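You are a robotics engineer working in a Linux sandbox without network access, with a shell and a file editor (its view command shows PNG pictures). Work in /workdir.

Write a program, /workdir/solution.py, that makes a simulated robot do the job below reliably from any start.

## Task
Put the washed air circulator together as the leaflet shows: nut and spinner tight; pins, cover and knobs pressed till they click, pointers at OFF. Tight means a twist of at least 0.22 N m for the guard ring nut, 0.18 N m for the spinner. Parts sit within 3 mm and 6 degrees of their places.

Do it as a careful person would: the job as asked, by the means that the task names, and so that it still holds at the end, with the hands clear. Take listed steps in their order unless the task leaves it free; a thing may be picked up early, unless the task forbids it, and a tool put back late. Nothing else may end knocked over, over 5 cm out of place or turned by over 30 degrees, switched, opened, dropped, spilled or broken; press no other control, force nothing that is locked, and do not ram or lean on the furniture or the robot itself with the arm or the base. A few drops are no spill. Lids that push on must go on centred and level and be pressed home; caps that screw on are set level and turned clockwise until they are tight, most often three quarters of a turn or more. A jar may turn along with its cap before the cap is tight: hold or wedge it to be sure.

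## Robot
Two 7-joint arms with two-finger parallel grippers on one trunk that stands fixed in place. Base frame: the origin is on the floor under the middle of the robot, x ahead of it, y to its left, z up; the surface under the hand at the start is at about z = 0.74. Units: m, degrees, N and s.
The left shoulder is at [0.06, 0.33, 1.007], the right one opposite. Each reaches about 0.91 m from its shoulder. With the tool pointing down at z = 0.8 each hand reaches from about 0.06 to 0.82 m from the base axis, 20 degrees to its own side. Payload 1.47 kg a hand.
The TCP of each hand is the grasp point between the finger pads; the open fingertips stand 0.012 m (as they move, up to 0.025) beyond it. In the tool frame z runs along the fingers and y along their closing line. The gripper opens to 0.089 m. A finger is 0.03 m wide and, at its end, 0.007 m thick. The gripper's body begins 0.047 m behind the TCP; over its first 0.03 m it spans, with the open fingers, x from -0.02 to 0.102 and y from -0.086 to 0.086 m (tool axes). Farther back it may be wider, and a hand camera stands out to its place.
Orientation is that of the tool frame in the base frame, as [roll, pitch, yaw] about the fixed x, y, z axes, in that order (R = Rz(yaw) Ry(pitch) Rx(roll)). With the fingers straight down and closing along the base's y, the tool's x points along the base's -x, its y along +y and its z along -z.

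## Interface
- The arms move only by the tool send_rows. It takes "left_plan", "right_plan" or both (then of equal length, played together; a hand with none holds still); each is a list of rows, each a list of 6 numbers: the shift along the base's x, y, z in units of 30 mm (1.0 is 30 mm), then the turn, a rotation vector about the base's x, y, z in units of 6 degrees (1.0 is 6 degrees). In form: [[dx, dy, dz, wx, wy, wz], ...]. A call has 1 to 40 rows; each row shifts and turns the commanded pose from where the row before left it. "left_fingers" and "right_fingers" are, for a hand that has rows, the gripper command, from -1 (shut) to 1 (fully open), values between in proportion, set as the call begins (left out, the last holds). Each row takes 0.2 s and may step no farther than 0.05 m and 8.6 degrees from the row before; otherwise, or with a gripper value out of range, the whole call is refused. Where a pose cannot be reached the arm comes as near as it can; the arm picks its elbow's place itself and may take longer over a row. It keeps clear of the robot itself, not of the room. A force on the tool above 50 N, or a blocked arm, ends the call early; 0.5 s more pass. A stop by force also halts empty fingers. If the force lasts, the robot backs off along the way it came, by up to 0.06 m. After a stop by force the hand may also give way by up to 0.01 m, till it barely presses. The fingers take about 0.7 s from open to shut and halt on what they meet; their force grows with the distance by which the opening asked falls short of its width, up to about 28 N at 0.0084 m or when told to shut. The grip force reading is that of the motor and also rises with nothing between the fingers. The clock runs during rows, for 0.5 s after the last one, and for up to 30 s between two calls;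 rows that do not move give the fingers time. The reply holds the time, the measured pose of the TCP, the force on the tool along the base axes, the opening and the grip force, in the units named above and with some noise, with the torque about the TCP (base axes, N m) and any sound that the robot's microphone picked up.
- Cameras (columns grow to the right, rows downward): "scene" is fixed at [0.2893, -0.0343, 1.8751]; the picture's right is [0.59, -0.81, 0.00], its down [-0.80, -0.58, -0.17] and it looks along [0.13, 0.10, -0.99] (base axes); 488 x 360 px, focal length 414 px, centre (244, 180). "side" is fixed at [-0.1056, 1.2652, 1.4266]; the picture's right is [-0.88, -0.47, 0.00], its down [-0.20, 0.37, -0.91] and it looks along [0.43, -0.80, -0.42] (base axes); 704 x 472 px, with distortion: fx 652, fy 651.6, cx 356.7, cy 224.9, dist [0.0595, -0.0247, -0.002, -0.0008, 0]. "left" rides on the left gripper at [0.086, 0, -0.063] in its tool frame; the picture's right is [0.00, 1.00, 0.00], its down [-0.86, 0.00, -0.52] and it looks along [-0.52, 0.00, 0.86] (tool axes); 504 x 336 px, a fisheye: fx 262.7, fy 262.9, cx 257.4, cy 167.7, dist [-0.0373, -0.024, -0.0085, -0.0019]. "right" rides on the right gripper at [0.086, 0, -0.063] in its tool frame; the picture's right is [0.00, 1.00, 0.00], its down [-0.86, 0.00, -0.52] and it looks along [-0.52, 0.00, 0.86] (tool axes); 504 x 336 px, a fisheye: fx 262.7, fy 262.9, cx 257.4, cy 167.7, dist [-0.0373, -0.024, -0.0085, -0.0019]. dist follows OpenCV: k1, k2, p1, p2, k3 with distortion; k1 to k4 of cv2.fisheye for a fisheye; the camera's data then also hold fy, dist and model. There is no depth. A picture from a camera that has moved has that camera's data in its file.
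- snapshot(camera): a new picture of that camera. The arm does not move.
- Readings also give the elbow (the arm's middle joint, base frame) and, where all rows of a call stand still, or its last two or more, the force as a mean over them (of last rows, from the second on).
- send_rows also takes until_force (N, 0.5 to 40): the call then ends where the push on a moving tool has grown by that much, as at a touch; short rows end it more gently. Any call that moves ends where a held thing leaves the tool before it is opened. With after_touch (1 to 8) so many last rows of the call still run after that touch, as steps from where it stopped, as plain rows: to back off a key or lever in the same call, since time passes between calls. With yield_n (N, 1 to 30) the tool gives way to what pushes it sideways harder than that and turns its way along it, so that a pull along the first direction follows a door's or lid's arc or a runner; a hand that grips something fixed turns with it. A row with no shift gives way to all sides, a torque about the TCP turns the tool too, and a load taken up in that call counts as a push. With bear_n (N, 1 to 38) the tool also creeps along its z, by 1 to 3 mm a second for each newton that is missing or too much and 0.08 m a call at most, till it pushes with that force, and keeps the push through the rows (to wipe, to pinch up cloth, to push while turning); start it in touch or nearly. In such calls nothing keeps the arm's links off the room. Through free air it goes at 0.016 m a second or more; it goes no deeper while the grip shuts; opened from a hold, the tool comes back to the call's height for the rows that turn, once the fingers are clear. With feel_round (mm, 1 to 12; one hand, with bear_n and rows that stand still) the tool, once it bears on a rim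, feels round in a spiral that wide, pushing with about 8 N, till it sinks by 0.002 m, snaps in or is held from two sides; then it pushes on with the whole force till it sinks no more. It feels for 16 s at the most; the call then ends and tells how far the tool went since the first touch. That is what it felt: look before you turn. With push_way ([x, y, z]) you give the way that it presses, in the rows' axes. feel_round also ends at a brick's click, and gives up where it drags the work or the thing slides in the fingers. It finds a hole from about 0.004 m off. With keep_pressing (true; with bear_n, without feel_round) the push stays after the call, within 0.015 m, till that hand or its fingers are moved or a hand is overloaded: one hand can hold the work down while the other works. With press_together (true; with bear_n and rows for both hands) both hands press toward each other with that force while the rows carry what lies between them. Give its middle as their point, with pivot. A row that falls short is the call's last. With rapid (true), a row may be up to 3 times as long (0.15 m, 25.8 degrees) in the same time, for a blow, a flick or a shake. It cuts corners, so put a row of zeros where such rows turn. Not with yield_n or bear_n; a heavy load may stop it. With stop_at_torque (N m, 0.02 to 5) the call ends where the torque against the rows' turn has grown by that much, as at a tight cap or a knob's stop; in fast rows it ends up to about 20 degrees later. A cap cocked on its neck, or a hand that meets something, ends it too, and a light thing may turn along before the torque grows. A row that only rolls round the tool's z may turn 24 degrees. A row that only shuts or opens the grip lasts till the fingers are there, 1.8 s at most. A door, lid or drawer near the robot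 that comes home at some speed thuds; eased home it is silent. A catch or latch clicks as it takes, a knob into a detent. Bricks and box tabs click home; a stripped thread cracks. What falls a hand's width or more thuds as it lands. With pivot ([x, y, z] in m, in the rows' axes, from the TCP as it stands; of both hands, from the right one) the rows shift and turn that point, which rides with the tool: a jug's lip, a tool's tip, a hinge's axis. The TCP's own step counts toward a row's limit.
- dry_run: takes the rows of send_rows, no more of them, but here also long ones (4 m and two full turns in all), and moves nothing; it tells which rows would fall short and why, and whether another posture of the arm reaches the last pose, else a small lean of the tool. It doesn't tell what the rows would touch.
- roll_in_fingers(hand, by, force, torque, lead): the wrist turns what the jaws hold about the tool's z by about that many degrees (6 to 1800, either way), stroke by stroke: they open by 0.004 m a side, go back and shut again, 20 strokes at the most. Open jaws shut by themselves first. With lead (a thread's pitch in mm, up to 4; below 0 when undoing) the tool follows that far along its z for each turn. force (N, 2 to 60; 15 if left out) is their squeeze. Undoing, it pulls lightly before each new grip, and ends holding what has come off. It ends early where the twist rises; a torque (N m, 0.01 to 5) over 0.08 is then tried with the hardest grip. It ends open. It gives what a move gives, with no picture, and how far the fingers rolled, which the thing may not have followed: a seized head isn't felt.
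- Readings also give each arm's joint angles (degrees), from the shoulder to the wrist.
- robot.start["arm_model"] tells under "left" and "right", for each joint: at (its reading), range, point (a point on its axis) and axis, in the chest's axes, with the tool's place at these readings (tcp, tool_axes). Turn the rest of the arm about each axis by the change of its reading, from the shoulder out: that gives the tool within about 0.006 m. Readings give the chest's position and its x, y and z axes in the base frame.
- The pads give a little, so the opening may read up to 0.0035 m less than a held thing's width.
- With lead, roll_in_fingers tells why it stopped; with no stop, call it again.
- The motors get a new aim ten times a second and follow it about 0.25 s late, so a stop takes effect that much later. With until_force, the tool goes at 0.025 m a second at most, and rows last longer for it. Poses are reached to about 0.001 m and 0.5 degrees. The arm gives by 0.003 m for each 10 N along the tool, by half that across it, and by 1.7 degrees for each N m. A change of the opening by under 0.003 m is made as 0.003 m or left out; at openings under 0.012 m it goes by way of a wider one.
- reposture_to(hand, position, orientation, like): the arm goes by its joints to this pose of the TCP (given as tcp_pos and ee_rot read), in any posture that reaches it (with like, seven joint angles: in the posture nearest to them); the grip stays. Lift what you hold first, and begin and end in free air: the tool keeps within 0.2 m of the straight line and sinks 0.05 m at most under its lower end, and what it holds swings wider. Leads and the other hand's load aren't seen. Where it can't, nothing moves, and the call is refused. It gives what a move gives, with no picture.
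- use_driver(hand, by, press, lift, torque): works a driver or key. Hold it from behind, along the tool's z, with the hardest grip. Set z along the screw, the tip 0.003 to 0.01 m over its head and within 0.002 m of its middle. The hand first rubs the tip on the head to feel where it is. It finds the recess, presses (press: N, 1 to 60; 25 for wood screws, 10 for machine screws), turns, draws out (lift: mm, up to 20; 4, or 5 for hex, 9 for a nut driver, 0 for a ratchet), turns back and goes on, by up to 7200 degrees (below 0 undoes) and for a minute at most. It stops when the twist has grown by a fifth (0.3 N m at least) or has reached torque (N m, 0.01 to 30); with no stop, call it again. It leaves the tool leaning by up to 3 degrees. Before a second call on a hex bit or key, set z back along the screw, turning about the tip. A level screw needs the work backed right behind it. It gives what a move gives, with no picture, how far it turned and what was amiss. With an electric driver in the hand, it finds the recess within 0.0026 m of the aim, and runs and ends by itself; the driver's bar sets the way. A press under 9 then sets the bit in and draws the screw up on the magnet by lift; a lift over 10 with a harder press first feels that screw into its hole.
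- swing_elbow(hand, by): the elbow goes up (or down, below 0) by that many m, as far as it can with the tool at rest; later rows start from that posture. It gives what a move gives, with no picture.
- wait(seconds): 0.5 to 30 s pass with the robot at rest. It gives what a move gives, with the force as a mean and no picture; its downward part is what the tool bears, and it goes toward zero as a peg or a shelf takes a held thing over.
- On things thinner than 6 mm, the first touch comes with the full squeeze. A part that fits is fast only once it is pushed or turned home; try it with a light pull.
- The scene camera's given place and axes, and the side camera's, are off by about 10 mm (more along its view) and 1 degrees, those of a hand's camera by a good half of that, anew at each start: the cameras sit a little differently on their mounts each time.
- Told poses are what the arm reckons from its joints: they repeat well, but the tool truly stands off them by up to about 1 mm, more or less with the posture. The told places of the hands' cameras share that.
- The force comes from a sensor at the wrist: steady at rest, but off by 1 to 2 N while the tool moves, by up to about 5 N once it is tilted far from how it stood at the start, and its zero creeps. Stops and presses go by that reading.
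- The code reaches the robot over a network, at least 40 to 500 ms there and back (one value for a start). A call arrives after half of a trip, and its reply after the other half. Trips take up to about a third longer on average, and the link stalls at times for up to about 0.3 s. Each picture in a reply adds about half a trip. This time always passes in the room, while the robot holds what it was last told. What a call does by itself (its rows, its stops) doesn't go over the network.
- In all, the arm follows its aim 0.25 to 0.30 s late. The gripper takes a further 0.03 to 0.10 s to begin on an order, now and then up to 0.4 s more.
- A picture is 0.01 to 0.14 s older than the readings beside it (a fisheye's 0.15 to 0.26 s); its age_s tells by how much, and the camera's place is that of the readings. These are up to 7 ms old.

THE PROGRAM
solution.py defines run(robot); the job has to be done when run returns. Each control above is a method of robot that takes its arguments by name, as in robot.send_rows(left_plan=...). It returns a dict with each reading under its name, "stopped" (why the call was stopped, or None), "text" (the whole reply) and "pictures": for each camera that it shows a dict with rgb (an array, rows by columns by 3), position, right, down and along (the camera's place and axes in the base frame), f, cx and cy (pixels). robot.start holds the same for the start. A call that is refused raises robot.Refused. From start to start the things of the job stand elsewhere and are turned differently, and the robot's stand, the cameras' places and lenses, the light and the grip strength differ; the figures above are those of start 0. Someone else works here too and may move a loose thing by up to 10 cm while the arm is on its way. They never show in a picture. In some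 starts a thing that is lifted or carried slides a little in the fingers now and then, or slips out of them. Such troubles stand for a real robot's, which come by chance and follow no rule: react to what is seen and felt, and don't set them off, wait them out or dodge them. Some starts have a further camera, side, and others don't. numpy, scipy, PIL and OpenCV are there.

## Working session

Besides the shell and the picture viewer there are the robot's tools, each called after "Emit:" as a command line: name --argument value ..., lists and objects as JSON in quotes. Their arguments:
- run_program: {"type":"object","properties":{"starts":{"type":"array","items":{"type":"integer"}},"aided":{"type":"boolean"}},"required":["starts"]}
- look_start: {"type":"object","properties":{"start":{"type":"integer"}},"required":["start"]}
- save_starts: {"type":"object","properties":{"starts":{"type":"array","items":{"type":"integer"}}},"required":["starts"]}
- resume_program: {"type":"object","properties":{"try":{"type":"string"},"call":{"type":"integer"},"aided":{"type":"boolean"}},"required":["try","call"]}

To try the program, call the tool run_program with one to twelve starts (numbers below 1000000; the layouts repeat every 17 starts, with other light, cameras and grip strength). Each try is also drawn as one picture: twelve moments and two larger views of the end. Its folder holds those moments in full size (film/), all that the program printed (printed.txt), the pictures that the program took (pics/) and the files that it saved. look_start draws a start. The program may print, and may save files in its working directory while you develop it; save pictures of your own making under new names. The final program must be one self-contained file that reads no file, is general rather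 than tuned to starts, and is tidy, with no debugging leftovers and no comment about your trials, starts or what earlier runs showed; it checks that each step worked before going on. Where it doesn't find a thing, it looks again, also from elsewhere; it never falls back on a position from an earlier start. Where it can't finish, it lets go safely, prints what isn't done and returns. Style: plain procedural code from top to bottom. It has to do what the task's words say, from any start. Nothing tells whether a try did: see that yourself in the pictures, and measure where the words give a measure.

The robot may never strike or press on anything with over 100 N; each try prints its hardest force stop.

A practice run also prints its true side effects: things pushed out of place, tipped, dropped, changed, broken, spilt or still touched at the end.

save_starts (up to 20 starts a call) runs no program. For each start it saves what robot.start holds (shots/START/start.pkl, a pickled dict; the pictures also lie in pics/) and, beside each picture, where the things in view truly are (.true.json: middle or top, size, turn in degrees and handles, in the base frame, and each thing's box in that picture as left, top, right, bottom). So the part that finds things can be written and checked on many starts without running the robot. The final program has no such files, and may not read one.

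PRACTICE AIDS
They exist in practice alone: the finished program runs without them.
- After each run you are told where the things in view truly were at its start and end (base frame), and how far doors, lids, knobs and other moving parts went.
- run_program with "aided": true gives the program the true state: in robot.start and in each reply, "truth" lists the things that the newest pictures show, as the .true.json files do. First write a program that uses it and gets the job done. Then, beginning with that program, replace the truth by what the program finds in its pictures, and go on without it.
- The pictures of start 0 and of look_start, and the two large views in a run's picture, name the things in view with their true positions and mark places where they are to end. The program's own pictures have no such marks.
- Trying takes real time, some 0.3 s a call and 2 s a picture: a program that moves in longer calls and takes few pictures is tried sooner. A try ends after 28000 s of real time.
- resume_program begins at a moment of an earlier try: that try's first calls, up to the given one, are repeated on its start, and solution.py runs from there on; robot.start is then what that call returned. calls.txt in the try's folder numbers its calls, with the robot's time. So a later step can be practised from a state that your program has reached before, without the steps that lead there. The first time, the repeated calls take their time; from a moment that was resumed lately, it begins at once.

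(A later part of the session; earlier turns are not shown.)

Emit:
run_program --starts '[174,180,181,182,183,184,185,186,187,188,189,191]' --aided true

```text
start 174: the program ran to its end; ended at 1840 s after 1211 calls; force stops 0; side effects: none; picture: runs/041_start174/film.png
truly, at the start (base frame, m): fan body middle [0.595, 0.09, 0.82], turned -90.0 degrees; rear guard middle [0.627, 0.437, 0.764], turned -90.0 degrees; fan impeller middle [0.519, 0.291, 0.757], turned -90.0 degrees; front guard middle [0.633, -0.253, 0.771], turned -90.0 degrees; guard ring nut middle [0.695, -0.08, 0.751], turned -90.0 degrees; spinner middle [0.536, -0.113, 0.753], turned -105.0 degrees; centre cover middle [0.54, -0.047, 0.754], turned -122.0 degrees; locking pin middle [0.504, -0.191, 0.751], turned -34.0 degrees; locking pin middle [0.498, -0.245, 0.751], turned -47.0 degrees; locking pin middle [0.526, -0.366, 0.752], turned -103.0 degrees; control knob middle [0.455, -0.05, 0.752], turned 57.0 degrees; control knob middle [0.453, -0.132, 0.752], turned -99.0 degrees; guard tray middle [0.59, -0.195, 0.75], turned -90.0 degrees
truly, at the end (base frame, m): fan body middle [0.595, 0.09, 0.82], turned -90.0 degrees; rear guard middle [0.625, 0.089, 0.86], turned -90.0 degrees; fan impeller middle [0.621, 0.093, 0.877], turned -15.0 degrees; front guard middle [0.611, 0.089, 0.903], turned -90.0 degrees; guard ring nut middle [0.62, 0.089, 0.85], turned -109.0 degrees; spinner middle [0.62, 0.089, 0.899], turned -79.0 degrees; centre cover middle [0.62, 0.089, 0.932], turned -59.0 degrees; locking pin middle [0.669, 0.174, 0.886], turned -178.0 degrees; locking pin middle [0.67, 0.004, 0.886], turned 19.0 degrees; locking pin middle [0.522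, 0.089, 0.885], turned -63.0 degrees; control knob middle [0.515, 0.045, 0.775], turned -92.0 degrees; control knob middle [0.515, 0.135, 0.775], turned -90.0 degrees; blade tray middle [0.59, 0.375, 0.746], turned -90.0 degrees
truly, parts that move: socket bar switch turns from -6 (shut) to 6 (open) degrees: -6 at the start, -6 to -6 on the way, -6 at the end
Setback: the fingers did not close on the spinner
The air circulator is put together.

start 180: the program ran to its end; ended at 2101 s after 1245 calls; force stops 0; side effects: none; picture: runs/041_start180/film.png
truly, at the start (base frame, m): fan body middle [0.545, 0.14, 0.82], turned -90.0 degrees; rear guard middle [0.577, 0.487, 0.764], turned -90.0 degrees; fan impeller middle [0.469, 0.341, 0.757], turned -90.0 degrees; front guard middle [0.583, -0.203, 0.771], turned -90.0 degrees; guard ring nut middle [0.645, -0.03, 0.751], turned -90.0 degrees; spinner middle [0.586, -0.073, 0.753], turned -111.0 degrees; centre cover middle [0.518, -0.054, 0.753], turned 60.0 degrees; locking pin middle [0.437, -0.173, 0.751], turned -125.0 degrees; locking pin middle [0.451, -0.206, 0.751], turned -22.0 degrees; locking pin middle [0.387, -0.328, 0.747], turned -3.0 degrees; control knob middle [0.427, -0.03, 0.752], turned -90.0 degrees; control knob middle [0.439, -0.116, 0.752], turned -148.0 degrees; guard tray middle [0.54, -0.145, 0.75], turned -90.0 degrees; blade tray middle [0.54, 0.425, 0.746], turned -90.0 degrees
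truly, at the end (base frame, m): fan body middle [0.544, 0.14, 0.82], turned -95.0 degrees; rear guard middle [0.572, 0.137, 0.86], turned -95.0 degrees; fan impeller middle [0.572, 0.137, 0.877], turned -110.0 degrees; front guard middle [0.559, 0.139, 0.903], turned -95.0 degrees; spinner middle [0.569, 0.138, 0.899], turned 164.0 degrees; centre cover middle [0.568, 0.138, 0.932], turned 55.0 degrees; locking pin middle [0.625, 0.217, 0.886], turned 2.0 degrees; locking pin middle [0.471, 0.146, 0.885], turned 94.0 degrees; locking pin middle [0.61, 0.048, 0.885], turned -46.0 degrees; control knob middle [0.469, 0.192, 0.775], turned -95.0 degrees; control knob middle [0.46, 0.102, 0.775], turned -97.0 degrees; blade tray middle [0.54, 0.425, 0.746], turned -90.0 degrees; guard tray middle [0.54, -0.145, 0.75], turned -90.0 degrees
truly, parts that move: socket bar switch turns from -6 (shut) to 6 (open) degrees: -6 at the start, -6 to -6 on the way, -6 at the end
The air circulator is put together.

start 181: the program ran to its end; ended at 2662 s after 1746 calls; force stops 0; side effects: none; picture: runs/041_start181/film.png
truly, at the start (base frame, m): fan body middle [0.645, 0.09, 0.82], turned -90.0 degrees; rear guard middle [0.677, 0.437, 0.764], turned -90.0 degrees; fan impeller middle [0.569, 0.291, 0.757], turned -90.0 degrees; front guard middle [0.683, -0.253, 0.771], turned -90.0 degrees; guard ring nut middle [0.745, -0.08, 0.751], turned -90.0 degrees; spinner middle [0.67, -0.08, 0.753], turned -90.0 degrees; centre cover middle [0.6, -0.102, 0.753], turned -3.0 degrees; locking pin middle [0.551, -0.195, 0.751], turned -159.0 degrees; locking pin middle [0.555, -0.29, 0.751], turned 100.0 degrees; locking pin middle [0.508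, -0.326, 0.751], turned -152.0 degrees; control knob middle [0.527, -0.08, 0.752], turned -90.0 degrees; control knob middle [0.533, -0.154, 0.752], turned -36.0 degrees; guard tray middle [0.64, -0.195, 0.75], turned -90.0 degrees
truly, at the end (base frame, m): fan body middle [0.645, 0.09, 0.82], turned -90.0 degrees; rear guard middle [0.674, 0.09, 0.86], turned -90.0 degrees; fan impeller middle [0.674, 0.09, 0.877], turned -106.0 degrees; front guard middle [0.66, 0.09, 0.903], turned -90.0 degrees; guard ring nut middle [0.67, 0.09, 0.85], turned -93.0 degrees; spinner middle [0.67, 0.09, 0.899], turned -81.0 degrees; centre cover middle [0.67, 0.09, 0.934], turned 25.0 degrees; locking pin middle [0.719, 0.005, 0.886], turned -4.0 degrees; locking pin middle [0.572, 0.089, 0.885], turned 110.0 degrees; locking pin middle [0.719, 0.175, 0.885], turned 70.0 degrees; control knob middle [0.565, 0.135, 0.775], turned -91.0 degrees; control knob middle [0.565, 0.045, 0.775], turned -91.0 degrees; blade tray middle [0.64, 0.375, 0.746], turned -90.0 degrees
truly, parts that move: socket bar switch turns from -6 (shut) to 6 (open) degrees: -6 at the start, -6 to -6 on the way, -6 at the end
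Setback: the left arm was stopped on its way: stopped in row 2 (left hand): the held thing left the tool; the commanded pose is now the measured one
Setback: the cover is not to be seen
Setback: the cover is not to be seen
Setback: the cover is not to be seen
Setback: the cover is not to be seen
Setback: the cover is not to be seen
Setback: the cover is not to be seen
Setback: the cover is not to be seen
Setback: the cover is not to be seen
Setback: the cover is not to be seen
Setback: the cover is not to be seen
Setback: the cover is not to be seen
Not done: cover

start 182: the program ran to its end; ended at 1593 s after 1077 calls; force stops 0; side effects: none; picture: runs/041_start182/film.png
truly, at the start (base frame, m): fan body middle [0.645, 0.09, 0.82], turned -90.0 degrees; rear guard middle [0.677, 0.437, 0.764], turned -90.0 degrees; fan impeller middle [0.569, 0.291, 0.757], turned -90.0 degrees; front guard middle [0.683, -0.253, 0.771], turned -90.0 degrees; guard ring nut middle [0.745, -0.08, 0.751], turned -90.0 degrees; spinner middle [0.67, -0.08, 0.753], turned -90.0 degrees; centre cover middle [0.598, -0.08, 0.753], turned -90.0 degrees; locking pin middle [0.52, -0.215, 0.76], turned -90.0 degrees; locking pin middle [0.5, -0.255, 0.751], turned 77.0 degrees; locking pin middle [0.516, -0.374, 0.747], turned 165.0 degrees; control knob middle [0.527, -0.08, 0.752], turned -90.0 degrees; control knob middle [0.527, -0.145, 0.752], turned -90.0 degrees; guard tray middle [0.64, -0.195, 0.75], turned -90.0 degrees
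truly, at the end (base frame, m): fan body middle [0.645, 0.09, 0.82], turned -90.0 degrees; rear guard middle [0.673, 0.09, 0.86], turned -90.0 degrees; fan impeller middle [0.673, 0.089, 0.877], turned -105.0 degrees; front guard middle [0.659, 0.091, 0.903], turned -90.0 degrees; guard ring nut middle [0.67, 0.09, 0.85], turned -94.0 degrees; spinner middle [0.67, 0.09, 0.899], turned -81.0 degrees; centre cover middle [0.668, 0.09, 0.932], turned -77.0 degrees; locking pin middle [0.571, 0.091, 0.886], turned -31.0 degrees; locking pin middle [0.718, 0.175, 0.885], turned 148.0 degrees; locking pin middle [0.718, 0.005, 0.886], turned 4.0 degrees; control knob middle [0.565, 0.135, 0.775], turned -82.0 degrees; control knob middle [0.565, 0.045, 0.775], turned -89.0 degrees; blade tray middle [0.64, 0.375, 0.746], turned -90.0 degrees
truly, parts that move: socket bar switch turns from -6 (shut) to 6 (open) degrees: -6 at the start, -6 to -6 on the way, -6 at the end
The air circulator is put together.

start 183: the program ran to its end; ended at 1694 s after 1116 calls; force stops 0; side effects: none; picture: runs/041_start183/film.png
truly, at the start (base frame, m): fan body middle [0.645, 0.14, 0.82], turned -90.0 degrees; rear guard middle [0.677, 0.487, 0.764], turned -90.0 degrees; fan impeller middle [0.569, 0.341, 0.757], turned -90.0 degrees; front guard middle [0.683, -0.203, 0.771], turned -90.0 degrees; guard ring nut middle [0.745, -0.03, 0.751], turned -90.0 degrees; spinner middle [0.491, 0.101, 0.749], turned 114.0 degrees; centre cover middle [0.598, -0.03, 0.753], turned -90.0 degrees; locking pin middle [0.52, -0.165, 0.76], turned -90.0 degrees; locking pin middle [0.545, -0.205, 0.751], turned -174.0 degrees; locking pin middle [0.548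, -0.269, 0.751], turned 165.0 degrees; control knob middle [0.546, -0.055, 0.752], turned -4.0 degrees; control knob middle [0.527, -0.095, 0.752], turned -90.0 degrees; blade tray middle [0.64, 0.425, 0.746], turned -90.0 degrees
truly, at the end (base frame, m): fan body middle [0.645, 0.141, 0.82], turned -91.0 degrees; rear guard middle [0.674, 0.141, 0.86], turned -91.0 degrees; fan impeller middle [0.673, 0.142, 0.877], turned -91.0 degrees; front guard middle [0.66, 0.141, 0.903], turned -91.0 degrees; guard ring nut middle [0.67, 0.141, 0.85], turned -111.0 degrees; spinner middle [0.67, 0.141, 0.899], turned 107.0 degrees; centre cover middle [0.669, 0.141, 0.932], turned -76.0 degrees; locking pin middle [0.572, 0.143, 0.885], turned -60.0 degrees; locking pin middle [0.72, 0.225, 0.886], turned 143.0 degrees; locking pin middle [0.717, 0.055, 0.886], turned 94.0 degrees; control knob middle [0.565, 0.097, 0.775], turned -91.0 degrees; control knob middle [0.566, 0.187, 0.775], turned -91.0 degrees; blade tray middle [0.64, 0.425, 0.746], turned -90.0 degrees
truly, parts that move: socket bar switch turns from -6 (shut) to 6 (open) degrees: -6 at the start, -6 to -6 on the way, -6 at the end
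The air circulator is put together.

start 184: the program ran to its end; ended at 2473 s after 1274 calls; force stops 0; side effects: none; picture: runs/041_start184/film.png
truly, at the start (base frame, m): fan body middle [0.695, 0.09, 0.82], turned -90.0 degrees; rear guard middle [0.727, 0.437, 0.764], turned -90.0 degrees; fan impeller middle [0.619, 0.291, 0.757], turned -90.0 degrees; front guard middle [0.733, -0.253, 0.771], turned -90.0 degrees; guard ring nut middle [0.795, -0.08, 0.751], turned -90.0 degrees; spinner middle [0.736, -0.092, 0.753], turned -4.0 degrees; centre cover middle [0.645, -0.057, 0.753], turned 52.0 degrees; locking pin middle [0.608, -0.222, 0.751], turned -41.0 degrees; locking pin middle [0.604, -0.259, 0.751], turned -62.0 degrees; locking pin middle [0.585, -0.293, 0.751], turned 112.0 degrees; control knob middle [0.549, -0.008, 0.748], turned -15.0 degrees; control knob middle [0.601, -0.163, 0.752], turned 35.0 degrees; guard tray middle [0.69, -0.195, 0.75], turned -90.0 degrees
truly, at the end (base frame, m): fan body middle [0.695, 0.09, 0.82], turned -90.0 degrees; rear guard middle [0.724, 0.091, 0.86], turned -90.0 degrees; fan impeller middle [0.723, 0.09, 0.877], turned -105.0 degrees; front guard middle [0.711, 0.091, 0.903], turned -90.0 degrees; guard ring nut middle [0.72, 0.09, 0.85], turned -79.0 degrees; spinner middle [0.72, 0.09, 0.899], turned 9.0 degrees; centre cover middle [0.72, 0.091, 0.932], turned 124.0 degrees; locking pin middle [0.622, 0.091, 0.886], turned -71.0 degrees; locking pin middle [0.769, 0.006, 0.886], turned 46.0 degrees; locking pin middle [0.769, 0.176, 0.886], turned 94.0 degrees; control knob middle [0.615, 0.135, 0.775], turned -90.0 degrees; control knob middle [0.615,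 0.045, 0.775], turned -91.0 degrees; blade tray middle [0.69, 0.375, 0.746], turned -90.0 degrees
truly, parts that move: socket bar switch turns from -6 (shut) to 6 (open) degrees: -6 at the start, -6 to -6 on the way, -6 at the end
Setback: the nut is not where it was
The air circulator is put together.

start 185: the program ran to its end; ended at 2056 s after 1081 calls; force stops 0; side effects: none; picture: runs/041_start185/film.png
truly, at the start (base frame, m): fan body middle [0.645, 0.09, 0.82], turned -90.0 degrees; rear guard middle [0.677, 0.437, 0.764], turned -90.0 degrees; fan impeller middle [0.569, 0.291, 0.757], turned -90.0 degrees; front guard middle [0.683, -0.253, 0.771], turned -90.0 degrees; guard ring nut middle [0.745, -0.08, 0.751], turned -90.0 degrees; spinner middle [0.682, -0.103, 0.753], turned -122.0 degrees; centre cover middle [0.598, -0.08, 0.753], turned -90.0 degrees; locking pin middle [0.52, -0.215, 0.76], turned -90.0 degrees; locking pin middle [0.491, -0.266, 0.754], turned -3.0 degrees; locking pin middle [0.501, -0.31, 0.751], turned 76.0 degrees; control knob middle [0.546, -0.086, 0.752], turned 6.0 degrees; control knob middle [0.55, -0.144, 0.752], turned 149.0 degrees; guard tray middle [0.64, -0.195, 0.75], turned -90.0 degrees
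truly, at the end (base frame, m): fan body middle [0.644, 0.091, 0.82], turned -91.0 degrees; rear guard middle [0.674, 0.09, 0.86], turned -91.0 degrees; fan impeller middle [0.672, 0.09, 0.877], turned -106.0 degrees; front guard middle [0.66, 0.091, 0.903], turned -91.0 degrees; guard ring nut middle [0.669, 0.09, 0.85], turned -95.0 degrees; spinner middle [0.669, 0.09, 0.899], turned -127.0 degrees; centre cover middle [0.669, 0.09, 0.932], turned -78.0 degrees; locking pin middle [0.572, 0.092, 0.885], turned -46.0 degrees; locking pin middle [0.717, 0.004, 0.885], turned 54.0 degrees; locking pin middle [0.721, 0.174, 0.886], turned 77.0 degrees; control knob middle [0.564, 0.048, 0.775], turned -91.0 degrees; control knob middle [0.565, 0.138, 0.775], turned -91.0 degrees; blade tray middle [0.64, 0.375, 0.746], turned -90.0 degrees
truly, parts that move: socket bar switch turns from -6 (shut) to 6 (open) degrees: -6 at the start, -6 to -6 on the way, -6 at the end
The air circulator is put together.

start 186: the program ran to its end; ended at 1794 s after 1076 calls; force stops 0; side effects: none; picture: runs/041_start186/film.png
truly, at the start (base frame, m): fan body middle [0.686, 0.145, 0.82], turned -91.0 degrees; rear guard middle [0.727, 0.487, 0.764], turned -90.0 degrees; fan impeller middle [0.619, 0.341, 0.757], turned -90.0 degrees; front guard middle [0.72, -0.198, 0.771], turned -91.0 degrees; guard ring nut middle [0.784, -0.026, 0.751], turned -91.0 degrees; spinner middle [0.709, -0.025, 0.753], turned -91.0 degrees; centre cover middle [0.637, -0.024, 0.753], turned -91.0 degrees; locking pin middle [0.578, -0.131, 0.751], turned 104.0 degrees; locking pin middle [0.557, -0.203, 0.76], turned -91.0 degrees; locking pin middle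 [0.593, -0.33, 0.747], turned -23.0 degrees; control knob middle [0.573, 0.008, 0.752], turned -28.0 degrees; control knob middle [0.565, -0.088, 0.752], turned -91.0 degrees; guard tray middle [0.678, -0.14, 0.75], turned -91.0 degrees; blade tray middle [0.69, 0.425, 0.746], turned -90.0 degrees
truly, at the end (base frame, m): fan body middle [0.685, 0.146, 0.82], turned -91.0 degrees; rear guard middle [0.715, 0.145, 0.86], turned -91.0 degrees; fan impeller middle [0.713, 0.145, 0.877], turned -106.0 degrees; front guard middle [0.701, 0.146, 0.903], turned -91.0 degrees; guard ring nut middle [0.71, 0.146, 0.85], turned -96.0 degrees; spinner middle [0.71, 0.146, 0.899], turned -127.0 degrees; centre cover middle [0.71, 0.146, 0.932], turned -77.0 degrees; locking pin middle [0.758, 0.06, 0.886], turned 12.0 degrees; locking pin middle [0.613, 0.147, 0.886], turned -61.0 degrees; locking pin middle [0.762, 0.229, 0.886], turned 59.0 degrees; control knob middle [0.606, 0.193, 0.775], turned -91.0 degrees; control knob middle [0.604, 0.103, 0.775], turned -91.0 degrees; blade tray middle [0.69, 0.425, 0.746], turned -90.0 degrees
truly, parts that move: socket bar switch turns from -6 (shut) to 6 (open) degrees: -6 at the start, -6 to -6 on the way, -6 at the end
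The air circulator is put together.

start 187: the program ran to its end; ended at 1903 s after 1272 calls; force stops 0; side effects: none; picture: runs/041_start187/film.png
truly, at the start (base frame, m): fan body middle [0.445, 0.14, 0.82], turned -90.0 degrees; rear guard middle [0.477, 0.487, 0.764], turned -90.0 degrees; fan impeller middle [0.369, 0.341, 0.757], turned -90.0 degrees; front guard middle [0.483, -0.203, 0.771], turned -90.0 degrees; guard ring nut middle [0.545, -0.03, 0.751], turned -90.0 degrees; spinner middle [0.463, -0.045, 0.753], turned -95.0 degrees; centre cover middle [0.398, -0.03, 0.753], turned -90.0 degrees; locking pin middle [0.293, -0.158, 0.753], turned 59.0 degrees; locking pin middle [0.322, -0.234, 0.751], turned -13.0 degrees; locking pin middle [0.342, -0.276, 0.751], turned -55.0 degrees; control knob middle [0.346, 0.0, 0.752], turned -90.0 degrees; control knob middle [0.312, -0.109, 0.752], turned -136.0 degrees; guard tray middle [0.44, -0.145, 0.75], turned -90.0 degrees; fan leaflet middle [0.705, -0.01, 0.873], turned -90.0 degrees
truly, at the end (base frame, m): fan body middle [0.445, 0.14, 0.82], turned -90.0 degrees; rear guard middle [0.474, 0.139, 0.86], turned -90.0 degrees; fan impeller middle [0.473, 0.14, 0.877], turned -90.0 degrees; front guard middle [0.461, 0.14, 0.903], turned -90.0 degrees; spinner middle [0.47, 0.14, 0.899], turned -132.0 degrees; centre cover middle [0.47, 0.14, 0.932], turned -46.0 degrees; locking pin middle [0.519, 0.224, 0.885], turned 55.0 degrees; locking pin middle [0.519, 0.054, 0.885], turned 168.0 degrees; locking pin middle [0.372, 0.14, 0.886], turned 108.0 degrees; control knob middle [0.365, 0.095, 0.775], turned -90.0 degrees; control knob middle [0.365, 0.185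, 0.775], turned -89.0 degrees; blade tray middle [0.44, 0.425, 0.746], turned -90.0 degrees; guard tray middle [0.44, -0.144, 0.75], turned -90.0 degrees
truly, parts that move: socket bar switch turns from -6 (shut) to 6 (open) degrees: -6 at the start, -6 to -6 on the way, -6 at the end
Setback: the fingers did not close on the knob
The air circulator is put together.

start 188: the program ran to its end; ended at 1610 s after 1125 calls; force stops 0; side effects: none; picture: runs/041_start188/film.png
truly, at the start (base frame, m): fan body middle [0.595, 0.09, 0.82], turned -90.0 degrees; rear guard middle [0.612, 0.436, 0.764], turned -90.0 degrees; fan impeller middle [0.505, 0.29, 0.757], turned -90.0 degrees; front guard middle [0.633, -0.253, 0.771], turned -90.0 degrees; guard ring nut middle [0.695, -0.08, 0.751], turned -90.0 degrees; spinner middle [0.607, -0.1, 0.753], turned 174.0 degrees; centre cover middle [0.538, -0.058, 0.753], turned -173.0 degrees; locking pin middle [0.47, -0.215, 0.76], turned -90.0 degrees; locking pin middle [0.451, -0.287, 0.751], turned -30.0 degrees; locking pin middle [0.501, -0.327, 0.751], turned -71.0 degrees; control knob middle [0.438, 0.007, 0.748], turned -78.0 degrees; control knob middle [0.477, -0.145, 0.752], turned -90.0 degrees; guard tray middle [0.59, -0.195, 0.75], turned -90.0 degrees; blade tray middle [0.575, 0.374, 0.746], turned -90.0 degrees
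truly, at the end (base frame, m): fan body middle [0.594, 0.091, 0.82], turned -92.0 degrees; rear guard middle [0.623, 0.09, 0.86], turned -92.0 degrees; fan impeller middle [0.618, 0.093, 0.877], turned 12.0 degrees; front guard middle [0.609, 0.09, 0.903], turned -92.0 degrees; guard ring nut middle [0.619, 0.09, 0.85], turned -112.0 degrees; spinner middle [0.619, 0.09, 0.899], turned -165.0 degrees; centre cover middle [0.618, 0.09, 0.932], turned 179.0 degrees; locking pin middle [0.521, 0.094, 0.886], turned -122.0 degrees; locking pin middle [0.671, 0.173, 0.886], turned 121.0 degrees; locking pin middle [0.665, 0.003, 0.886], turned -36.0 degrees; control knob middle [0.516, 0.139, 0.775], turned -92.0 degrees; control knob middle [0.512, 0.049, 0.775], turned -92.0 degrees; blade tray middle [0.575, 0.374, 0.746], turned -90.0 degrees
truly, parts that move: socket bar switch turns from -6 (shut) to 6 (open) degrees: -6 at the start, -6 to -6 on the way, -6 at the end
The air circulator is put together.

start 189: the program ran to its end; ended at 2068 s after 1158 calls; force stops 0; side effects: none; picture: runs/041_start189/film.png
truly, at the start (base frame, m): fan body middle [0.595, 0.09, 0.82], turned -90.0 degrees; rear guard middle [0.627, 0.437, 0.764], turned -90.0 degrees; fan impeller middle [0.519, 0.291, 0.757], turned -90.0 degrees; front guard middle [0.633, -0.253, 0.771], turned -90.0 degrees; guard ring nut middle [0.695, -0.08, 0.751], turned -90.0 degrees; spinner middle [0.437, 0.033, 0.749], turned -177.0 degrees; centre cover middle [0.548, -0.08, 0.753], turned -90.0 degrees; locking pin middle [0.456, -0.199, 0.751], turned 177.0 degrees; locking pin middle [0.478, -0.288, 0.751], turned -33.0 degrees; locking pin middle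 [0.511, -0.32, 0.751], turned -107.0 degrees; control knob middle [0.477, -0.058, 0.752], turned 134.0 degrees; control knob middle [0.462, -0.149, 0.752], turned 11.0 degrees; guard tray middle [0.59, -0.195, 0.75], turned -90.0 degrees
truly, at the end (base frame, m): fan body middle [0.593, 0.093, 0.82], turned -99.0 degrees; rear guard middle [0.622, 0.088, 0.86], turned -99.0 degrees; fan impeller middle [0.621, 0.088, 0.877], turned -114.0 degrees; front guard middle [0.608, 0.09, 0.903], turned -99.0 degrees; spinner middle [0.618, 0.089, 0.899], turned -132.0 degrees; centre cover middle [0.617, 0.089, 0.932], turned -98.0 degrees; locking pin middle [0.679, 0.166, 0.886], turned 119.0 degrees; locking pin middle [0.654, -0.002, 0.886], turned -11.0 degrees; locking pin middle [0.521, 0.103, 0.886], turned -93.0 degrees; control knob middle [0.507, 0.061, 0.775], turned -99.0 degrees; control knob middle [0.521, 0.15, 0.775], turned -97.0 degrees; blade tray middle [0.59, 0.375, 0.746], turned -90.0 degrees
truly, parts that move: socket bar switch turns from -6 (shut) to 6 (open) degrees: -6 at the start, -6 to -6 on the way, -6 at the end
The air circulator is put together.

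start 191: the program ran to its end; ended at 1753 s after 1154 calls; force stops 0; side effects: none; picture: runs/041_start191/film.png
truly, at the start (base frame, m): fan body middle [0.595, 0.09, 0.82], turned -90.0 degrees; rear guard middle [0.627, 0.437, 0.764], turned -90.0 degrees; fan impeller middle [0.519, 0.291, 0.757], turned -90.0 degrees; front guard middle [0.633, -0.253, 0.771], turned -90.0 degrees; guard ring nut middle [0.695, -0.08, 0.751], turned -90.0 degrees; spinner middle [0.536, -0.113, 0.753], turned -105.0 degrees; centre cover middle [0.54, -0.047, 0.754], turned -122.0 degrees; locking pin middle [0.504, -0.191, 0.751], turned -34.0 degrees; locking pin middle [0.498, -0.245, 0.751], turned -47.0 degrees; locking pin middle [0.526, -0.366, 0.752], turned -103.0 degrees; control knob middle [0.455, -0.05, 0.752], turned 57.0 degrees; control knob middle [0.453, -0.132, 0.752], turned -99.0 degrees; guard tray middle [0.59, -0.195, 0.75], turned -90.0 degrees; blade tray middle [0.59, 0.375, 0.746], turned -90.0 degrees
truly, at the end (base frame, m): fan body middle [0.594, 0.091, 0.82], turned -91.0 degrees; rear guard middle [0.622, 0.091, 0.86], turned -91.0 degrees; fan impeller middle [0.616, 0.089, 0.877], turned 116.0 degrees; front guard middle [0.61, 0.091, 0.903], turned -91.0 degrees; guard ring nut middle [0.619, 0.09, 0.85], turned -110.0 degrees; spinner middle [0.619, 0.09, 0.899], turned -81.0 degrees; centre cover middle [0.619, 0.091, 0.932], turned -69.0 degrees; locking pin middle [0.666, 0.005, 0.885], turned 56.0 degrees; locking pin middle [0.52, 0.093, 0.887], turned -8.0 degrees; locking pin middle [0.669, 0.175, 0.886], turned 163.0 degrees; control knob middle [0.513, 0.047, 0.775], turned -91.0 degrees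; control knob middle [0.515, 0.137, 0.775], turned -90.0 degrees; blade tray middle [0.59, 0.375, 0.746], turned -90.0 degrees
truly, parts that move: socket bar switch turns from -6 (shut) to 6 (open) degrees: -6 at the start, -6 to -6 on the way, -6 at the end
Setback: the impeller is not where it was
The air circulator is put together.
```

```bash
cd /workdir; n=$(grep -n "left the tool" runs/041_start181/log.txt | head -1 | cut -d: -f1); sed -n "$((n-24)),$((n+1))p" runs/041_start181/log.txt | cut -c1-190; echo; sed -n '/> fit_knob knob 1/,/> fit_knob knob 2/p' runs/041_start182/log.txt | sed -n '/> grasp/,$p' | cut -c1-170
```

```text
1813.1 #1199      fit front guard moved [-2.   1.9  0.4] share 0.16 err [-71.9  49.2   0.4] true [0.661, 0.09, 0.903] yaw -90.0/-106 tilt 0/0
1813.1 #1199      fit front guard moved [-4.5 -0.8  2.1] share 0.17 err [-74.2  47.3   2.1] true [0.661, 0.09, 0.903] yaw -90.0/-112 tilt 0/0
1813.1 #1199     > pick left cover
1816.8 #1200      . send l 1 {'left_fingers': 0.23873873873873874} (0.6395 0.1391 0.9865 s-67 l37) F [0.35, 0.1, -1.3] Tz -0.03 o 0.0548 q3 4 q7 -83 q5 42 q6 46 ey 0.314  
1818.3 #1201      . send l 2  (0.6394 0.1393 0.9935 s-67 l37) F [0.3, -0.1, -1.5] Tz -0.03 o 0.0548 q3 4 q7 -82 q5 42 q6 47 ey 0.314  
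1820.6 #1202      . repo l 0  (0.6022 -0.1012 0.9936 s-45 l8) F [1.0, 0.0, 0.0] Tz -0.04 o 0.0548 q3 1 q7 -6 q5 0 q6 75 ey 0.186  
1822.9 #1203      . send l 8  (0.6012 -0.1001 0.8226 s-45 l8) F [1.5, 0.0, 0.3] Tz -0.03 o 0.0548 q3 2 q7 -7 q5 0 q6 51 ey 0.178  
1822.9 #1204      fit cover moved [-0.1  1.2  0. ] share 0.88 err [0.2 0.9 0. ] true [0.601, -0.1, 0.753] yaw -4.0/-90 tilt 0/0
1822.9 #1204      > grasp left cover 0.042
1825.1 #1205       . send l 5 {'until_force': 6} (0.6014 -0.0992 0.8011 s-45 l8) F [1.2, -0.1, 0.1] Tz -0.03 o 0.0548 q3 2 q7 -7 q5 -0 q6 48 ey 0.176  
1826.2 #1206       . send l 2  (0.6014 -0.0996 0.7971 s-45 l8) F [1.1, -0.2, 0.2] Tz -0.03 o 0.0548 q3 2 q7 -7 q5 -0 q6 47 ey 0.175  
1827.2 #1207       . send l 2  (0.6017 -0.0998 0.7932 s-45 l8) F [1.2, -0.2, 0.1] Tz -0.02 o 0.0548 q3 2 q7 -7 q5 -0 q6 47 ey 0.174  
1828.3 #1208       . send l 2  (0.6019 -0.0997 0.7892 s-45 l8) F [1.3, 0.1, 0.2] Tz -0.03 o 0.0548 q3 2 q7 -7 q5 -0 q6 46 ey 0.174  
1829.4 #1209       . send l 2  (0.6016 -0.0997 0.7844 s-45 l8) F [1.1, 0.0, 0.1] Tz -0.02 o 0.0548 q3 2 q7 -7 q5 -0 q6 46 ey 0.173  
1830.4 #1210       . send l 2  (0.6018 -0.0996 0.7805 s-45 l8) F [1.1, 0.1, 0.1] Tz -0.03 o 0.0548 q3 2 q7 -7 q5 -0 q6 46 ey 0.173  
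1831.5 #1211       . send l 2  (0.6019 -0.0996 0.7787 s-45 l8) F [1.2, 0.1, 0.2] Tz -0.03 o 0.0548 q3 2 q7 -7 q5 -0 q6 45 ey 0.172  
1833.3 #1212       . send l 1 {'left_fingers': -1.0} (0.6019 -0.0995 0.7789 s-45 l8) F [1.14, 0.07, 0.22] Tz -0.03 o 0.0416 q3 2 q7 -7 q5 -0 q6 45 ey 0.172  
1833.3 #1212      > regard left
1833.3 #1213       fit cover moved [ 0.8 -0.3 -0. ] share 0.55 err [-0.  -0.4 -0. ] true [0.602, -0.099, 0.753] yaw -4.0/-90 tilt 0/0
1833.3 #1213        in hand [-5.  -0.1 34.5] err [-0.  -0.4 -0. ] true [0.602, -0.099, 0.753] yaw -4.0/-90 tilt 0/0
1835.5 #1214      . send l 6  (0.6017 -0.0996 0.8093 s-45 l8) F [1.0, 0.0, -0.3] Tz -0.02 o 0.0416 q3 2 q7 -7 q5 -0 q6 48 ey 0.177  
1835.5 #1214     > insert left 0.006 0.004
1838.3 #1215      . send l 9  (0.6017 -0.0987 0.9991 s-45 l8) F [1.4, 0.1, -0.1] Tz -0.03 o 0.0416 q3 2 q7 -6 q5 -1 q6 75 ey 0.190  
1839.5 #1216      . repo l 0  (0.6691 0.0910 0.9983 s-22 l8) F [1.0, 0.2, 0.8] Tz -0.02 o 0.0416 q3 1 q7 -0 q5 -0 q6 69 ey 0.261  
1840.9 #1217      . send l 2  (0.6698 0.0894 0.9769 s-22 l8) F [1.1, 0.3, 0.1] Tz -0.03 o 0.0079 q3 1 q7 -0 q5 -0 q6 65 ey 0.260 stopped in row 2 (left hand): the held thing left the tool; t
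1840.9 #1217      ! insert Setback('the left arm was stopped on its way: stopped in row 2 (left hand): the held thing left the tool; the commanded pose is now the measured one')

 122.9 #79      > grasp left knob 1 0.0268
 125.0 #80       . send l 5 {'until_force': 6} (0.5267 -0.0797 0.7959 s-75 l-0) F [0.08, -0.09, -0.14] Tz -0.01 o 0.04 q3 2 q7 -33 q5 -2 q6 52 ey 0.181  
 126.0 #81       . send l 2  (0.5274 -0.0786 0.7927 s-75 l-0) F [0.1, -0.1, -0.2] Tz -0.01 o 0.04 q3 2 q7 -33 q5 -2 q6 52 ey 0.181  
 127.0 #82       . send l 2  (0.5276 -0.0789 0.7884 s-75 l-0) F [0.1, 0.1, 0.1] Tz -0.01 o 0.04 q3 2 q7 -33 q5 -2 q6 51 ey 0.180  
 128.0 #83       . send l 2  (0.5269 -0.0788 0.7846 s-75 l-0) F [-0.2, 0.5, 0.0] Tz -0.01 o 0.04 q3 2 q7 -33 q5 -2 q6 50 ey 0.180  
 129.0 #84       . send l 2  (0.5270 -0.0787 0.7806 s-75 l-0) F [0.0, 0.1, 0.2] Tz -0.01 o 0.04 q3 2 q7 -33 q5 -2 q6 50 ey 0.179  
 130.0 #85       . send l 2  (0.5266 -0.0797 0.7763 s-75 l-0) F [-0.4, 0.2, -0.2] Tz -0.01 o 0.04 q3 2 q7 -33 q5 -2 q6 50 ey 0.178  
 131.0 #86       . send l 2  (0.5275 -0.0789 0.7743 s-75 l-0) F [0.1, -0.2, -0.3] Tz -0.01 o 0.04 q3 2 q7 -33 q5 -2 q6 50 ey 0.177  
 132.0 #87       . send l 1 {'left_fingers': -1.0} (0.5275 -0.0789 0.7743 s-75 l-0) F [-0.02, -0.01, -0.16] Tz -0.01 o 0.0259 q3 2 q7 -33 q5 -2 q6 50 ey 0.177  
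 132.0 #87      > regard left
 132.0 #88       fit pointer moved [0.5 0.9 0. ] share 0.88 err [-0.4  2.   0.3] true [0.528, -0.08, 0.752] yaw -90.0/-90 tilt 0/0
 132.0 #88        in hand [-0.7 -0.5 30.3] err [-0.4  2.   0.3] true [0.528, -0.08, 0.752] yaw -90.0/-90 tilt 0/0
 133.9 #89      . send l 6  (0.5273 -0.0788 0.8043 s-75 l-0) F [0.1, 0.1, -0.4] Tz -0.01 o 0.0259 q3 2 q7 -33 q5 -2 q6 53 ey 0.184  
 133.9 #89     > insert left 0.01 0.002
 135.7 #90      . send l 5  (0.5276 -0.0785 0.8938 s-75 l-0) F [0.0, 0.3, -0.4] Tz -0.01 o 0.0259 q3 3 q7 -33 q5 -2 q6 64 ey 0.199  
 136.9 #91      . repo l 0  (0.5643 0.1350 0.8941 s-75 l-0) F [-0.1, 0.1, 0.1] Tz -0.01 o 0.0259 q3 -1 q7 -54 q5 0 q6 56 ey 0.279  
 138.3 #92      . send l 4  (0.5637 0.1334 0.8200 s-76 l-0) F [-0.1, 0.2, -0.1] Tz -0.01 o 0.0259 q3 -0 q7 -54 q5 -0 q6 45 ey 0.269  
 138.3 #92      > regard left
 138.3 #93       fit pointer moved [-0.2 -0.1 -0.1] share 0.90 err [-0.3  2.2 -0.1] true [0.564, 0.132, 0.798] yaw -90.0/-90 tilt 0/0
 138.3 #93       fit pointer moved [-0.2 -0.1  3.9] share 0.90 err [-0.3  2.2 -0.1] true [0.564, 0.132, 0.798] yaw -90.0/-90 tilt 0/0
 138.3 #93       fit pointer moved [ 1.8  0.5 -3.3] share 0.11 err [  1.8   2.7 -11.4] true [0.564, 0.132, 0.798] yaw -90.0/-90 tilt 0/0
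 138.3 #93        in hand [-0.7 -0.5 30.3] err [-0.1  2.3 -0. ] true [0.564, 0.132, 0.798] yaw -90.0/-90 tilt 0/0
 139.8 #94      . send l 3 {'until_force': 6} (0.5644 0.1337 0.8113 s-75 l-0) F [-0.01, 0.06, -0.23] Tz -0.01 o 0.0259 q3 -0 q7 -54 q5 -0 q6 44 ey 0.267  
 140.8 #95      . send l 2  (0.5645 0.1338 0.8126 s-75 l-0) F [-0.4, 0.1, -0.3] Tz -0.01 o 0.0259 q3 -0 q7 -54 q5 -0 q6 44 ey 0.268  
 141.8 #96      . send l 2  (0.5644 0.1338 0.8124 s-75 l-0) F [-0.12, 0.13, -0.32] Tz -0.01 o 0.0259 q3 -0 q7 -54 q5 -0 q6 44 ey 0.268  
 142.8 #97      . send l 2  (0.5642 0.1339 0.8103 s-75 l-0) F [-0.1, -0.1, -0.1] Tz -0.01 o 0.0259 q3 -0 q7 -54 q5 -0 q6 44 ey 0.267  
 143.8 #98      . send l 2  (0.5649 0.1348 0.8079 s-75 l-0) F [0.0, 0.1, -0.4] Tz -0.01 o 0.0259 q3 -0 q7 -54 q5 -0 q6 44 ey 0.267  
 144.8 #99      . send l 2  (0.5653 0.1342 0.8078 s-75 l-1) F [-1.2, 1.6, 3.8] Tz -0.02 o 0.0259 q3 -0 q7 -53 q5 -0 q6 44 ey 0.266  
 144.8 #99      > regard left
 144.8 #100       fit pointer moved [-0.2 -0.1  0. ] share 0.88 err [-0.8  1.1 -0.2] true [0.566, 0.134, 0.786] yaw -90.0/-90 tilt 0/0
 144.8 #100       fit pointer moved [-0.2 -0.1  4. ] share 0.88 err [-0.8  1.1 -0.2] true [0.566, 0.134, 0.786] yaw -90.0/-90 tilt 0/0
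 144.8 #100       fit pointer moved [ 1.2  0.3 -1.9] share 0.11 err [  0.6   1.5 -10.2] true [0.566, 0.134, 0.786] yaw -90.0/-90 tilt 0/0
 144.8 #100        in hand [-0.7 -0.5 30.3] err [-0.6  1.2 -0.2] true [0.566, 0.134, 0.786] yaw -90.0/-90 tilt 0/0
 146.0 #101      . send l 2  (0.5637 0.1334 0.8089 s-75 l-1) F [0.1, 0.3, -0.2] Tz -0.01 o 0.0259 q3 -0 q7 -53 q5 -0 q6 44 ey 0.266  
 147.0 #102      . send l 2  (0.5661 0.1343 0.8090 s-75 l-1) F [-0.3, 0.1, -0.3] Tz -0.01 o 0.0259 q3 -0 q7 -54 q5 -0 q6 45 ey 0.266  
 148.0 #103      . send l 2  (0.5650 0.1347 0.8072 s-75 l-1) F [-0.2, 0.4, 0.7] Tz -0.01 o 0.0259 q3 -0 q7 -54 q5 -0 q6 44 ey 0.266  
 149.0 #104      . send l 2  (0.5652 0.1349 0.8071 s-75 l-1) F [-2.7, 1.4, 5.4] Tz -0.01 o 0.0259 q3 -0 q7 -54 q5 -0 q6 44 ey 0.266  
 150.0 #105      . send l 2  (0.5652 0.1347 0.8082 s-75 l-1) F [-0.1, 0.3, -0.2] Tz -0.01 o 0.0259 q3 -0 q7 -54 q5 -0 q6 44 ey 0.267  
 151.0 #106      . send l 2  (0.5653 0.1348 0.8083 s-75 l-1) F [-0.1, 0.1, -0.4] Tz -0.01 o 0.0259 q3 -0 q7 -54 q5 -0 q6 44 ey 0.267  
 151.9 #107      . send l 2  (0.5643 0.1355 0.8067 s-75 l-1) F [0.2, 0.5, 1.6] Tz -0.02 o 0.0259 q3 -0 q7 -54 q5 -0 q6 44 ey 0.267  
 152.9 #108      . send l 2  (0.5644 0.1358 0.8047 s-75 l-1) F [1.2, 0.1, -0.3] Tz -0.01 o 0.0259 q3 -0 q7 -54 q5 -0 q6 44 ey 0.267  
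 153.9 #109      . send l 2  (0.5645 0.1353 0.8020 s-75 l-1) F [0.1, 0.1, -0.1] Tz -0.01 o 0.0259 q3 -0 q7 -54 q5 -0 q6 44 ey 0.266  
 154.9 #110      . send l 2  (0.5646 0.1356 0.7995 s-75 l-1) F [-0.2, -0.2, -0.1] Tz -0.02 o 0.0259 q3 -0 q7 -54 q5 -0 q6 43 ey 0.266  
 155.9 #111      . send l 2  (0.5648 0.1356 0.7983 s-75 l-1) F [-0.6, 0.2, 2.3] Tz 0.0 o 0.0259 q3 -0 q7 -54 q5 -0 q6 43 ey 0.265  
 156.9 #112      . send l 2  (0.5649 0.1356 0.7982 s-75 l-1) F [-1.3, 0.8, 4.3] Tz 0.0 o 0.0259 q3 -0 q7 -54 q5 -0 q6 43 ey 0.265  
 156.9 #112    > let_go left
 157.9 #113     . send l 2  (0.5650 0.1356 0.7985 s-75 l-1) F [-1.7, 1.1, -0.7] Tz -0.01 o 0.0259 q3 -0 q7 -54 q5 -0 q6 43 ey 0.265  
 158.9 #114     . send l 1 {'left_fingers': -0.2364864864864865} (0.5656 0.1353 0.7990 s-75 l-0) F [-0.51, 0.5, -0.22] Tz -0.01 o 0.0336 q3 -0 q7 -54 q5 -0 q6 43 ey 0.266
 160.7 #115     . send l 6  (0.5658 0.1352 0.8292 s-75 l-0) F [-0.3, 0.1, -0.1] Tz -0.02 o 0.0336 q3 0 q7 -54 q5 -0 q6 47 ey 0.271  
 161.8 #116   . send l 2  (0.5654 0.1354 0.8484 s-75 l-0) F [-0.1, 0.1, -0.6] Tz -0.02 o 0.0336 q3 0 q7 -54 q5 -0 q6 49 ey 0.274  
 163.9 #117   . repo l 0  (0.5218 0.1520 0.8490 s-26 l36) F [-0.1, -0.5, 0.1] Tz 0.02 o 0.0336 q3 15 q7 11 q5 -22 q6 -14 ey 0.317  
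 165.0 #118   . repo l 0  (0.5177 0.1533 0.8482 s-21 l40) F [-0.3, 0.1, 0.0] Tz 0.0 o 0.0336 q3 4 q7 -2 q5 2 q6 -22 ey 0.298  
 166.0 #119   . send l 2  (0.5172 0.1534 0.8399 s-21 l40) F [-0.6, 0.1, -0.1] Tz 0.0 o 0.0336 q3 4 q7 -2 q5 2 q6 -24 ey 0.295  
 167.2 #120   . send l 1 {'left_fingers': 1.0} (0.5179 0.1531 0.8395 s-21 l40) F [-0.44, -0.02, -0.09] Tz 0.0 o 0.0888 q3 4 q7 -2 q5 2 q6 -23 ey 0.295  
 167.2 #121   fit pointer moved [0.6 0.3 0. ] share 1.00 err [-0.   0.3  0.2] true [0.565, 0.135, 0.776] yaw -90.0/-90 tilt 0/0
 167.2 #121   fit knob moved [0.3 0.3 0. ] share 0.83 err [-0.4  0.3  0.2] true [0.565, 0.135, 0.776] yaw -90.0/-90 tilt 0/0
 167.2 #121   > press knob 1
 169.8 #122    . send l 6  (0.5215 0.1514 0.8430 s-21 l36) F [-0.31, -0.01, -0.47] Tz 0.0 o 0.0888 q3 3 q7 -4 q5 4 q6 -15 ey 0.296  
 169.8 #123    fit knob 1 moved [0.3 0.3 0. ] share 0.97 err [-0.3  0.4  0.2] true [0.565, 0.135, 0.776] yaw -90.0/-90 tilt 0/0
 171.3 #124    . send l 1 {'left_fingers': -1.0} (0.5214 0.1515 0.8428 s-21 l36) F [-0.38, 0.04, -0.33] Tz -0.01 o 0.0 q3 3 q7 -4 q5 4 q6 -15 ey 0.296  
 173.2 #125    . repo l 0  (0.5563 0.1384 0.8405 s-64 l7) F [-0.2, 0.3, 0.0] Tz -0.02 o 0.0 q3 2 q7 -50 q5 7 q6 40 ey 0.285  
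 174.3 #126    . repo l 0  (0.5650 0.1354 0.8401 s-75 l0) F [-0.2, 0.4, -0.1] Tz -0.01 o 0.0 q3 1 q7 -53 q5 -1 q6 48 ey 0.275  
 175.3 #127    . send l 2  (0.5643 0.1353 0.8291 s-75 l0) F [0.2, -0.1, -0.2] Tz -0.01 o 0.0 q3 1 q7 -53 q5 -1 q6 46 ey 0.274  
 176.8 #128    . send l 4 {'until_force': 6} (0.5649 0.1351 0.8176 s-75 l0) F [-0.05, 0.19, -0.22] Tz -0.02 o 0.0 q3 2 q7 -54 q5 -1 q6 45 ey 0.272  
 177.8 #129    . send l 2  (0.5646 0.1351 0.8157 s-75 l0) F [0.0, 0.3, -0.4] Tz -0.01 o 0.0 q3 2 q7 -54 q5 -1 q6 44 ey 0.272  
 178.8 #130    . send l 2  (0.5652 0.1361 0.8136 s-75 l0) F [0.0, 0.2, -0.2] Tz 0.0 o 0.0 q3 2 q7 -54 q5 -1 q6 44 ey 0.272  
 179.8 #131    . send l 2  (0.5647 0.1351 0.8116 s-75 l0) F [-0.1, 0.4, -0.3] Tz -0.01 o 0.0 q3 2 q7 -54 q5 -1 q6 44 ey 0.271  
 180.8 #132    . send l 2  (0.5646 0.1352 0.8096 s-75 l0) F [0.2, 0.0, -0.2] Tz -0.01 o 0.0 q3 2 q7 -54 q5 -1 q6 44 ey 0.271  
 181.9 #133    . send l 2  (0.5654 0.1360 0.8090 s-75 l0) F [-0.1, 0.2, 3.3] Tz 0.0 o 0.0 q3 2 q7 -54 q5 -1 q6 44 ey 0.271  
 182.9 #134    . send l 2  (0.5654 0.1355 0.8091 s-75 l-0) F [-2.3, 2.0, 7.7] Tz -0.01 o 0.0 q3 2 q7 -54 q5 -1 q6 44 ey 0.271  
 183.9 #135    . send l 2  (0.5654 0.1355 0.8090 s-75 l0) F [-2.2, 1.2, 11.7] Tz -0.01 o 0.0 q3 2 q7 -54 q5 -1 q6 43 ey 0.271  
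 184.9 #136    . send l 2  (0.5653 0.1356 0.8089 s-75 l0) F [-3.4, 0.3, 16.2] Tz -0.01 o 0.0 q3 2 q7 -54 q5 -1 q6 43 ey 0.271  
 185.9 #137    . send l 2  (0.5653 0.1356 0.8089 s-75 l0) F [-3.9, 1.3, 20.3] Tz -0.02 o 0.0 q3 2 q7 -54 q5 -1 q6 43 ey 0.271  
 186.9 #138    . send l 2  (0.5651 0.1357 0.8088 s-75 l1) F [-2.7, 1.1, 23.6] Tz -0.01 o 0.0 q3 2 q7 -54 q5 -1 q6 42 ey 0.271  
 187.9 #139    . send l 2  (0.5650 0.1358 0.8088 s-75 l1) F [-2.7, 1.0, 26.3] Tz -0.01 o 0.0 q3 2 q7 -54 q5 -1 q6 42 ey 0.272  
 188.9 #140    . send l 2  (0.5649 0.1358 0.8087 s-75 l1) F [-1.8, 0.3, 26.8] Tz -0.02 o 0.0 q3 2 q7 -54 q5 -1 q6 42 ey 0.272  
 189.9 #141    . send l 2  (0.5650 0.1360 0.8089 s-75 l1) F [-1.6, -0.7, 28.0] Tz -0.01 o 0.0 q3 2 q7 -54 q5 -1 q6 41 ey 0.272  
 190.8 #142    . send l 2  (0.5649 0.1359 0.8089 s-75 l1) F [-1.0, 0.0, 28.0] Tz -0.01 o 0.0 q3 2 q7 -54 q5 -1 q6 41 ey 0.272  
 191.8 #143    . send l 2  (0.5649 0.1359 0.8089 s-75 l1) F [-1.2, -0.1, 27.8] Tz -0.01 o 0.0 q3 2 q7 -54 q5 -1 q6 41 ey 0.272  
 192.8 #144    . send l 2  (0.5646 0.1362 0.8080 s-75 l1) F [0.2, -1.0, 27.7] Tz -0.01 o 0.0 q3 2 q7 -54 q5 -1 q6 41 ey 0.272  {'heard': 'snap'}
 194.6 #145    . send l 6  (0.5654 0.1360 0.8323 s-75 l-0) F [-0.3, 0.0, -0.4] Tz -0.01 o 0.0 q3 2 q7 -54 q5 -1 q6 47 ey 0.275  
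 194.6 #145  > fit_knob knob 2
```

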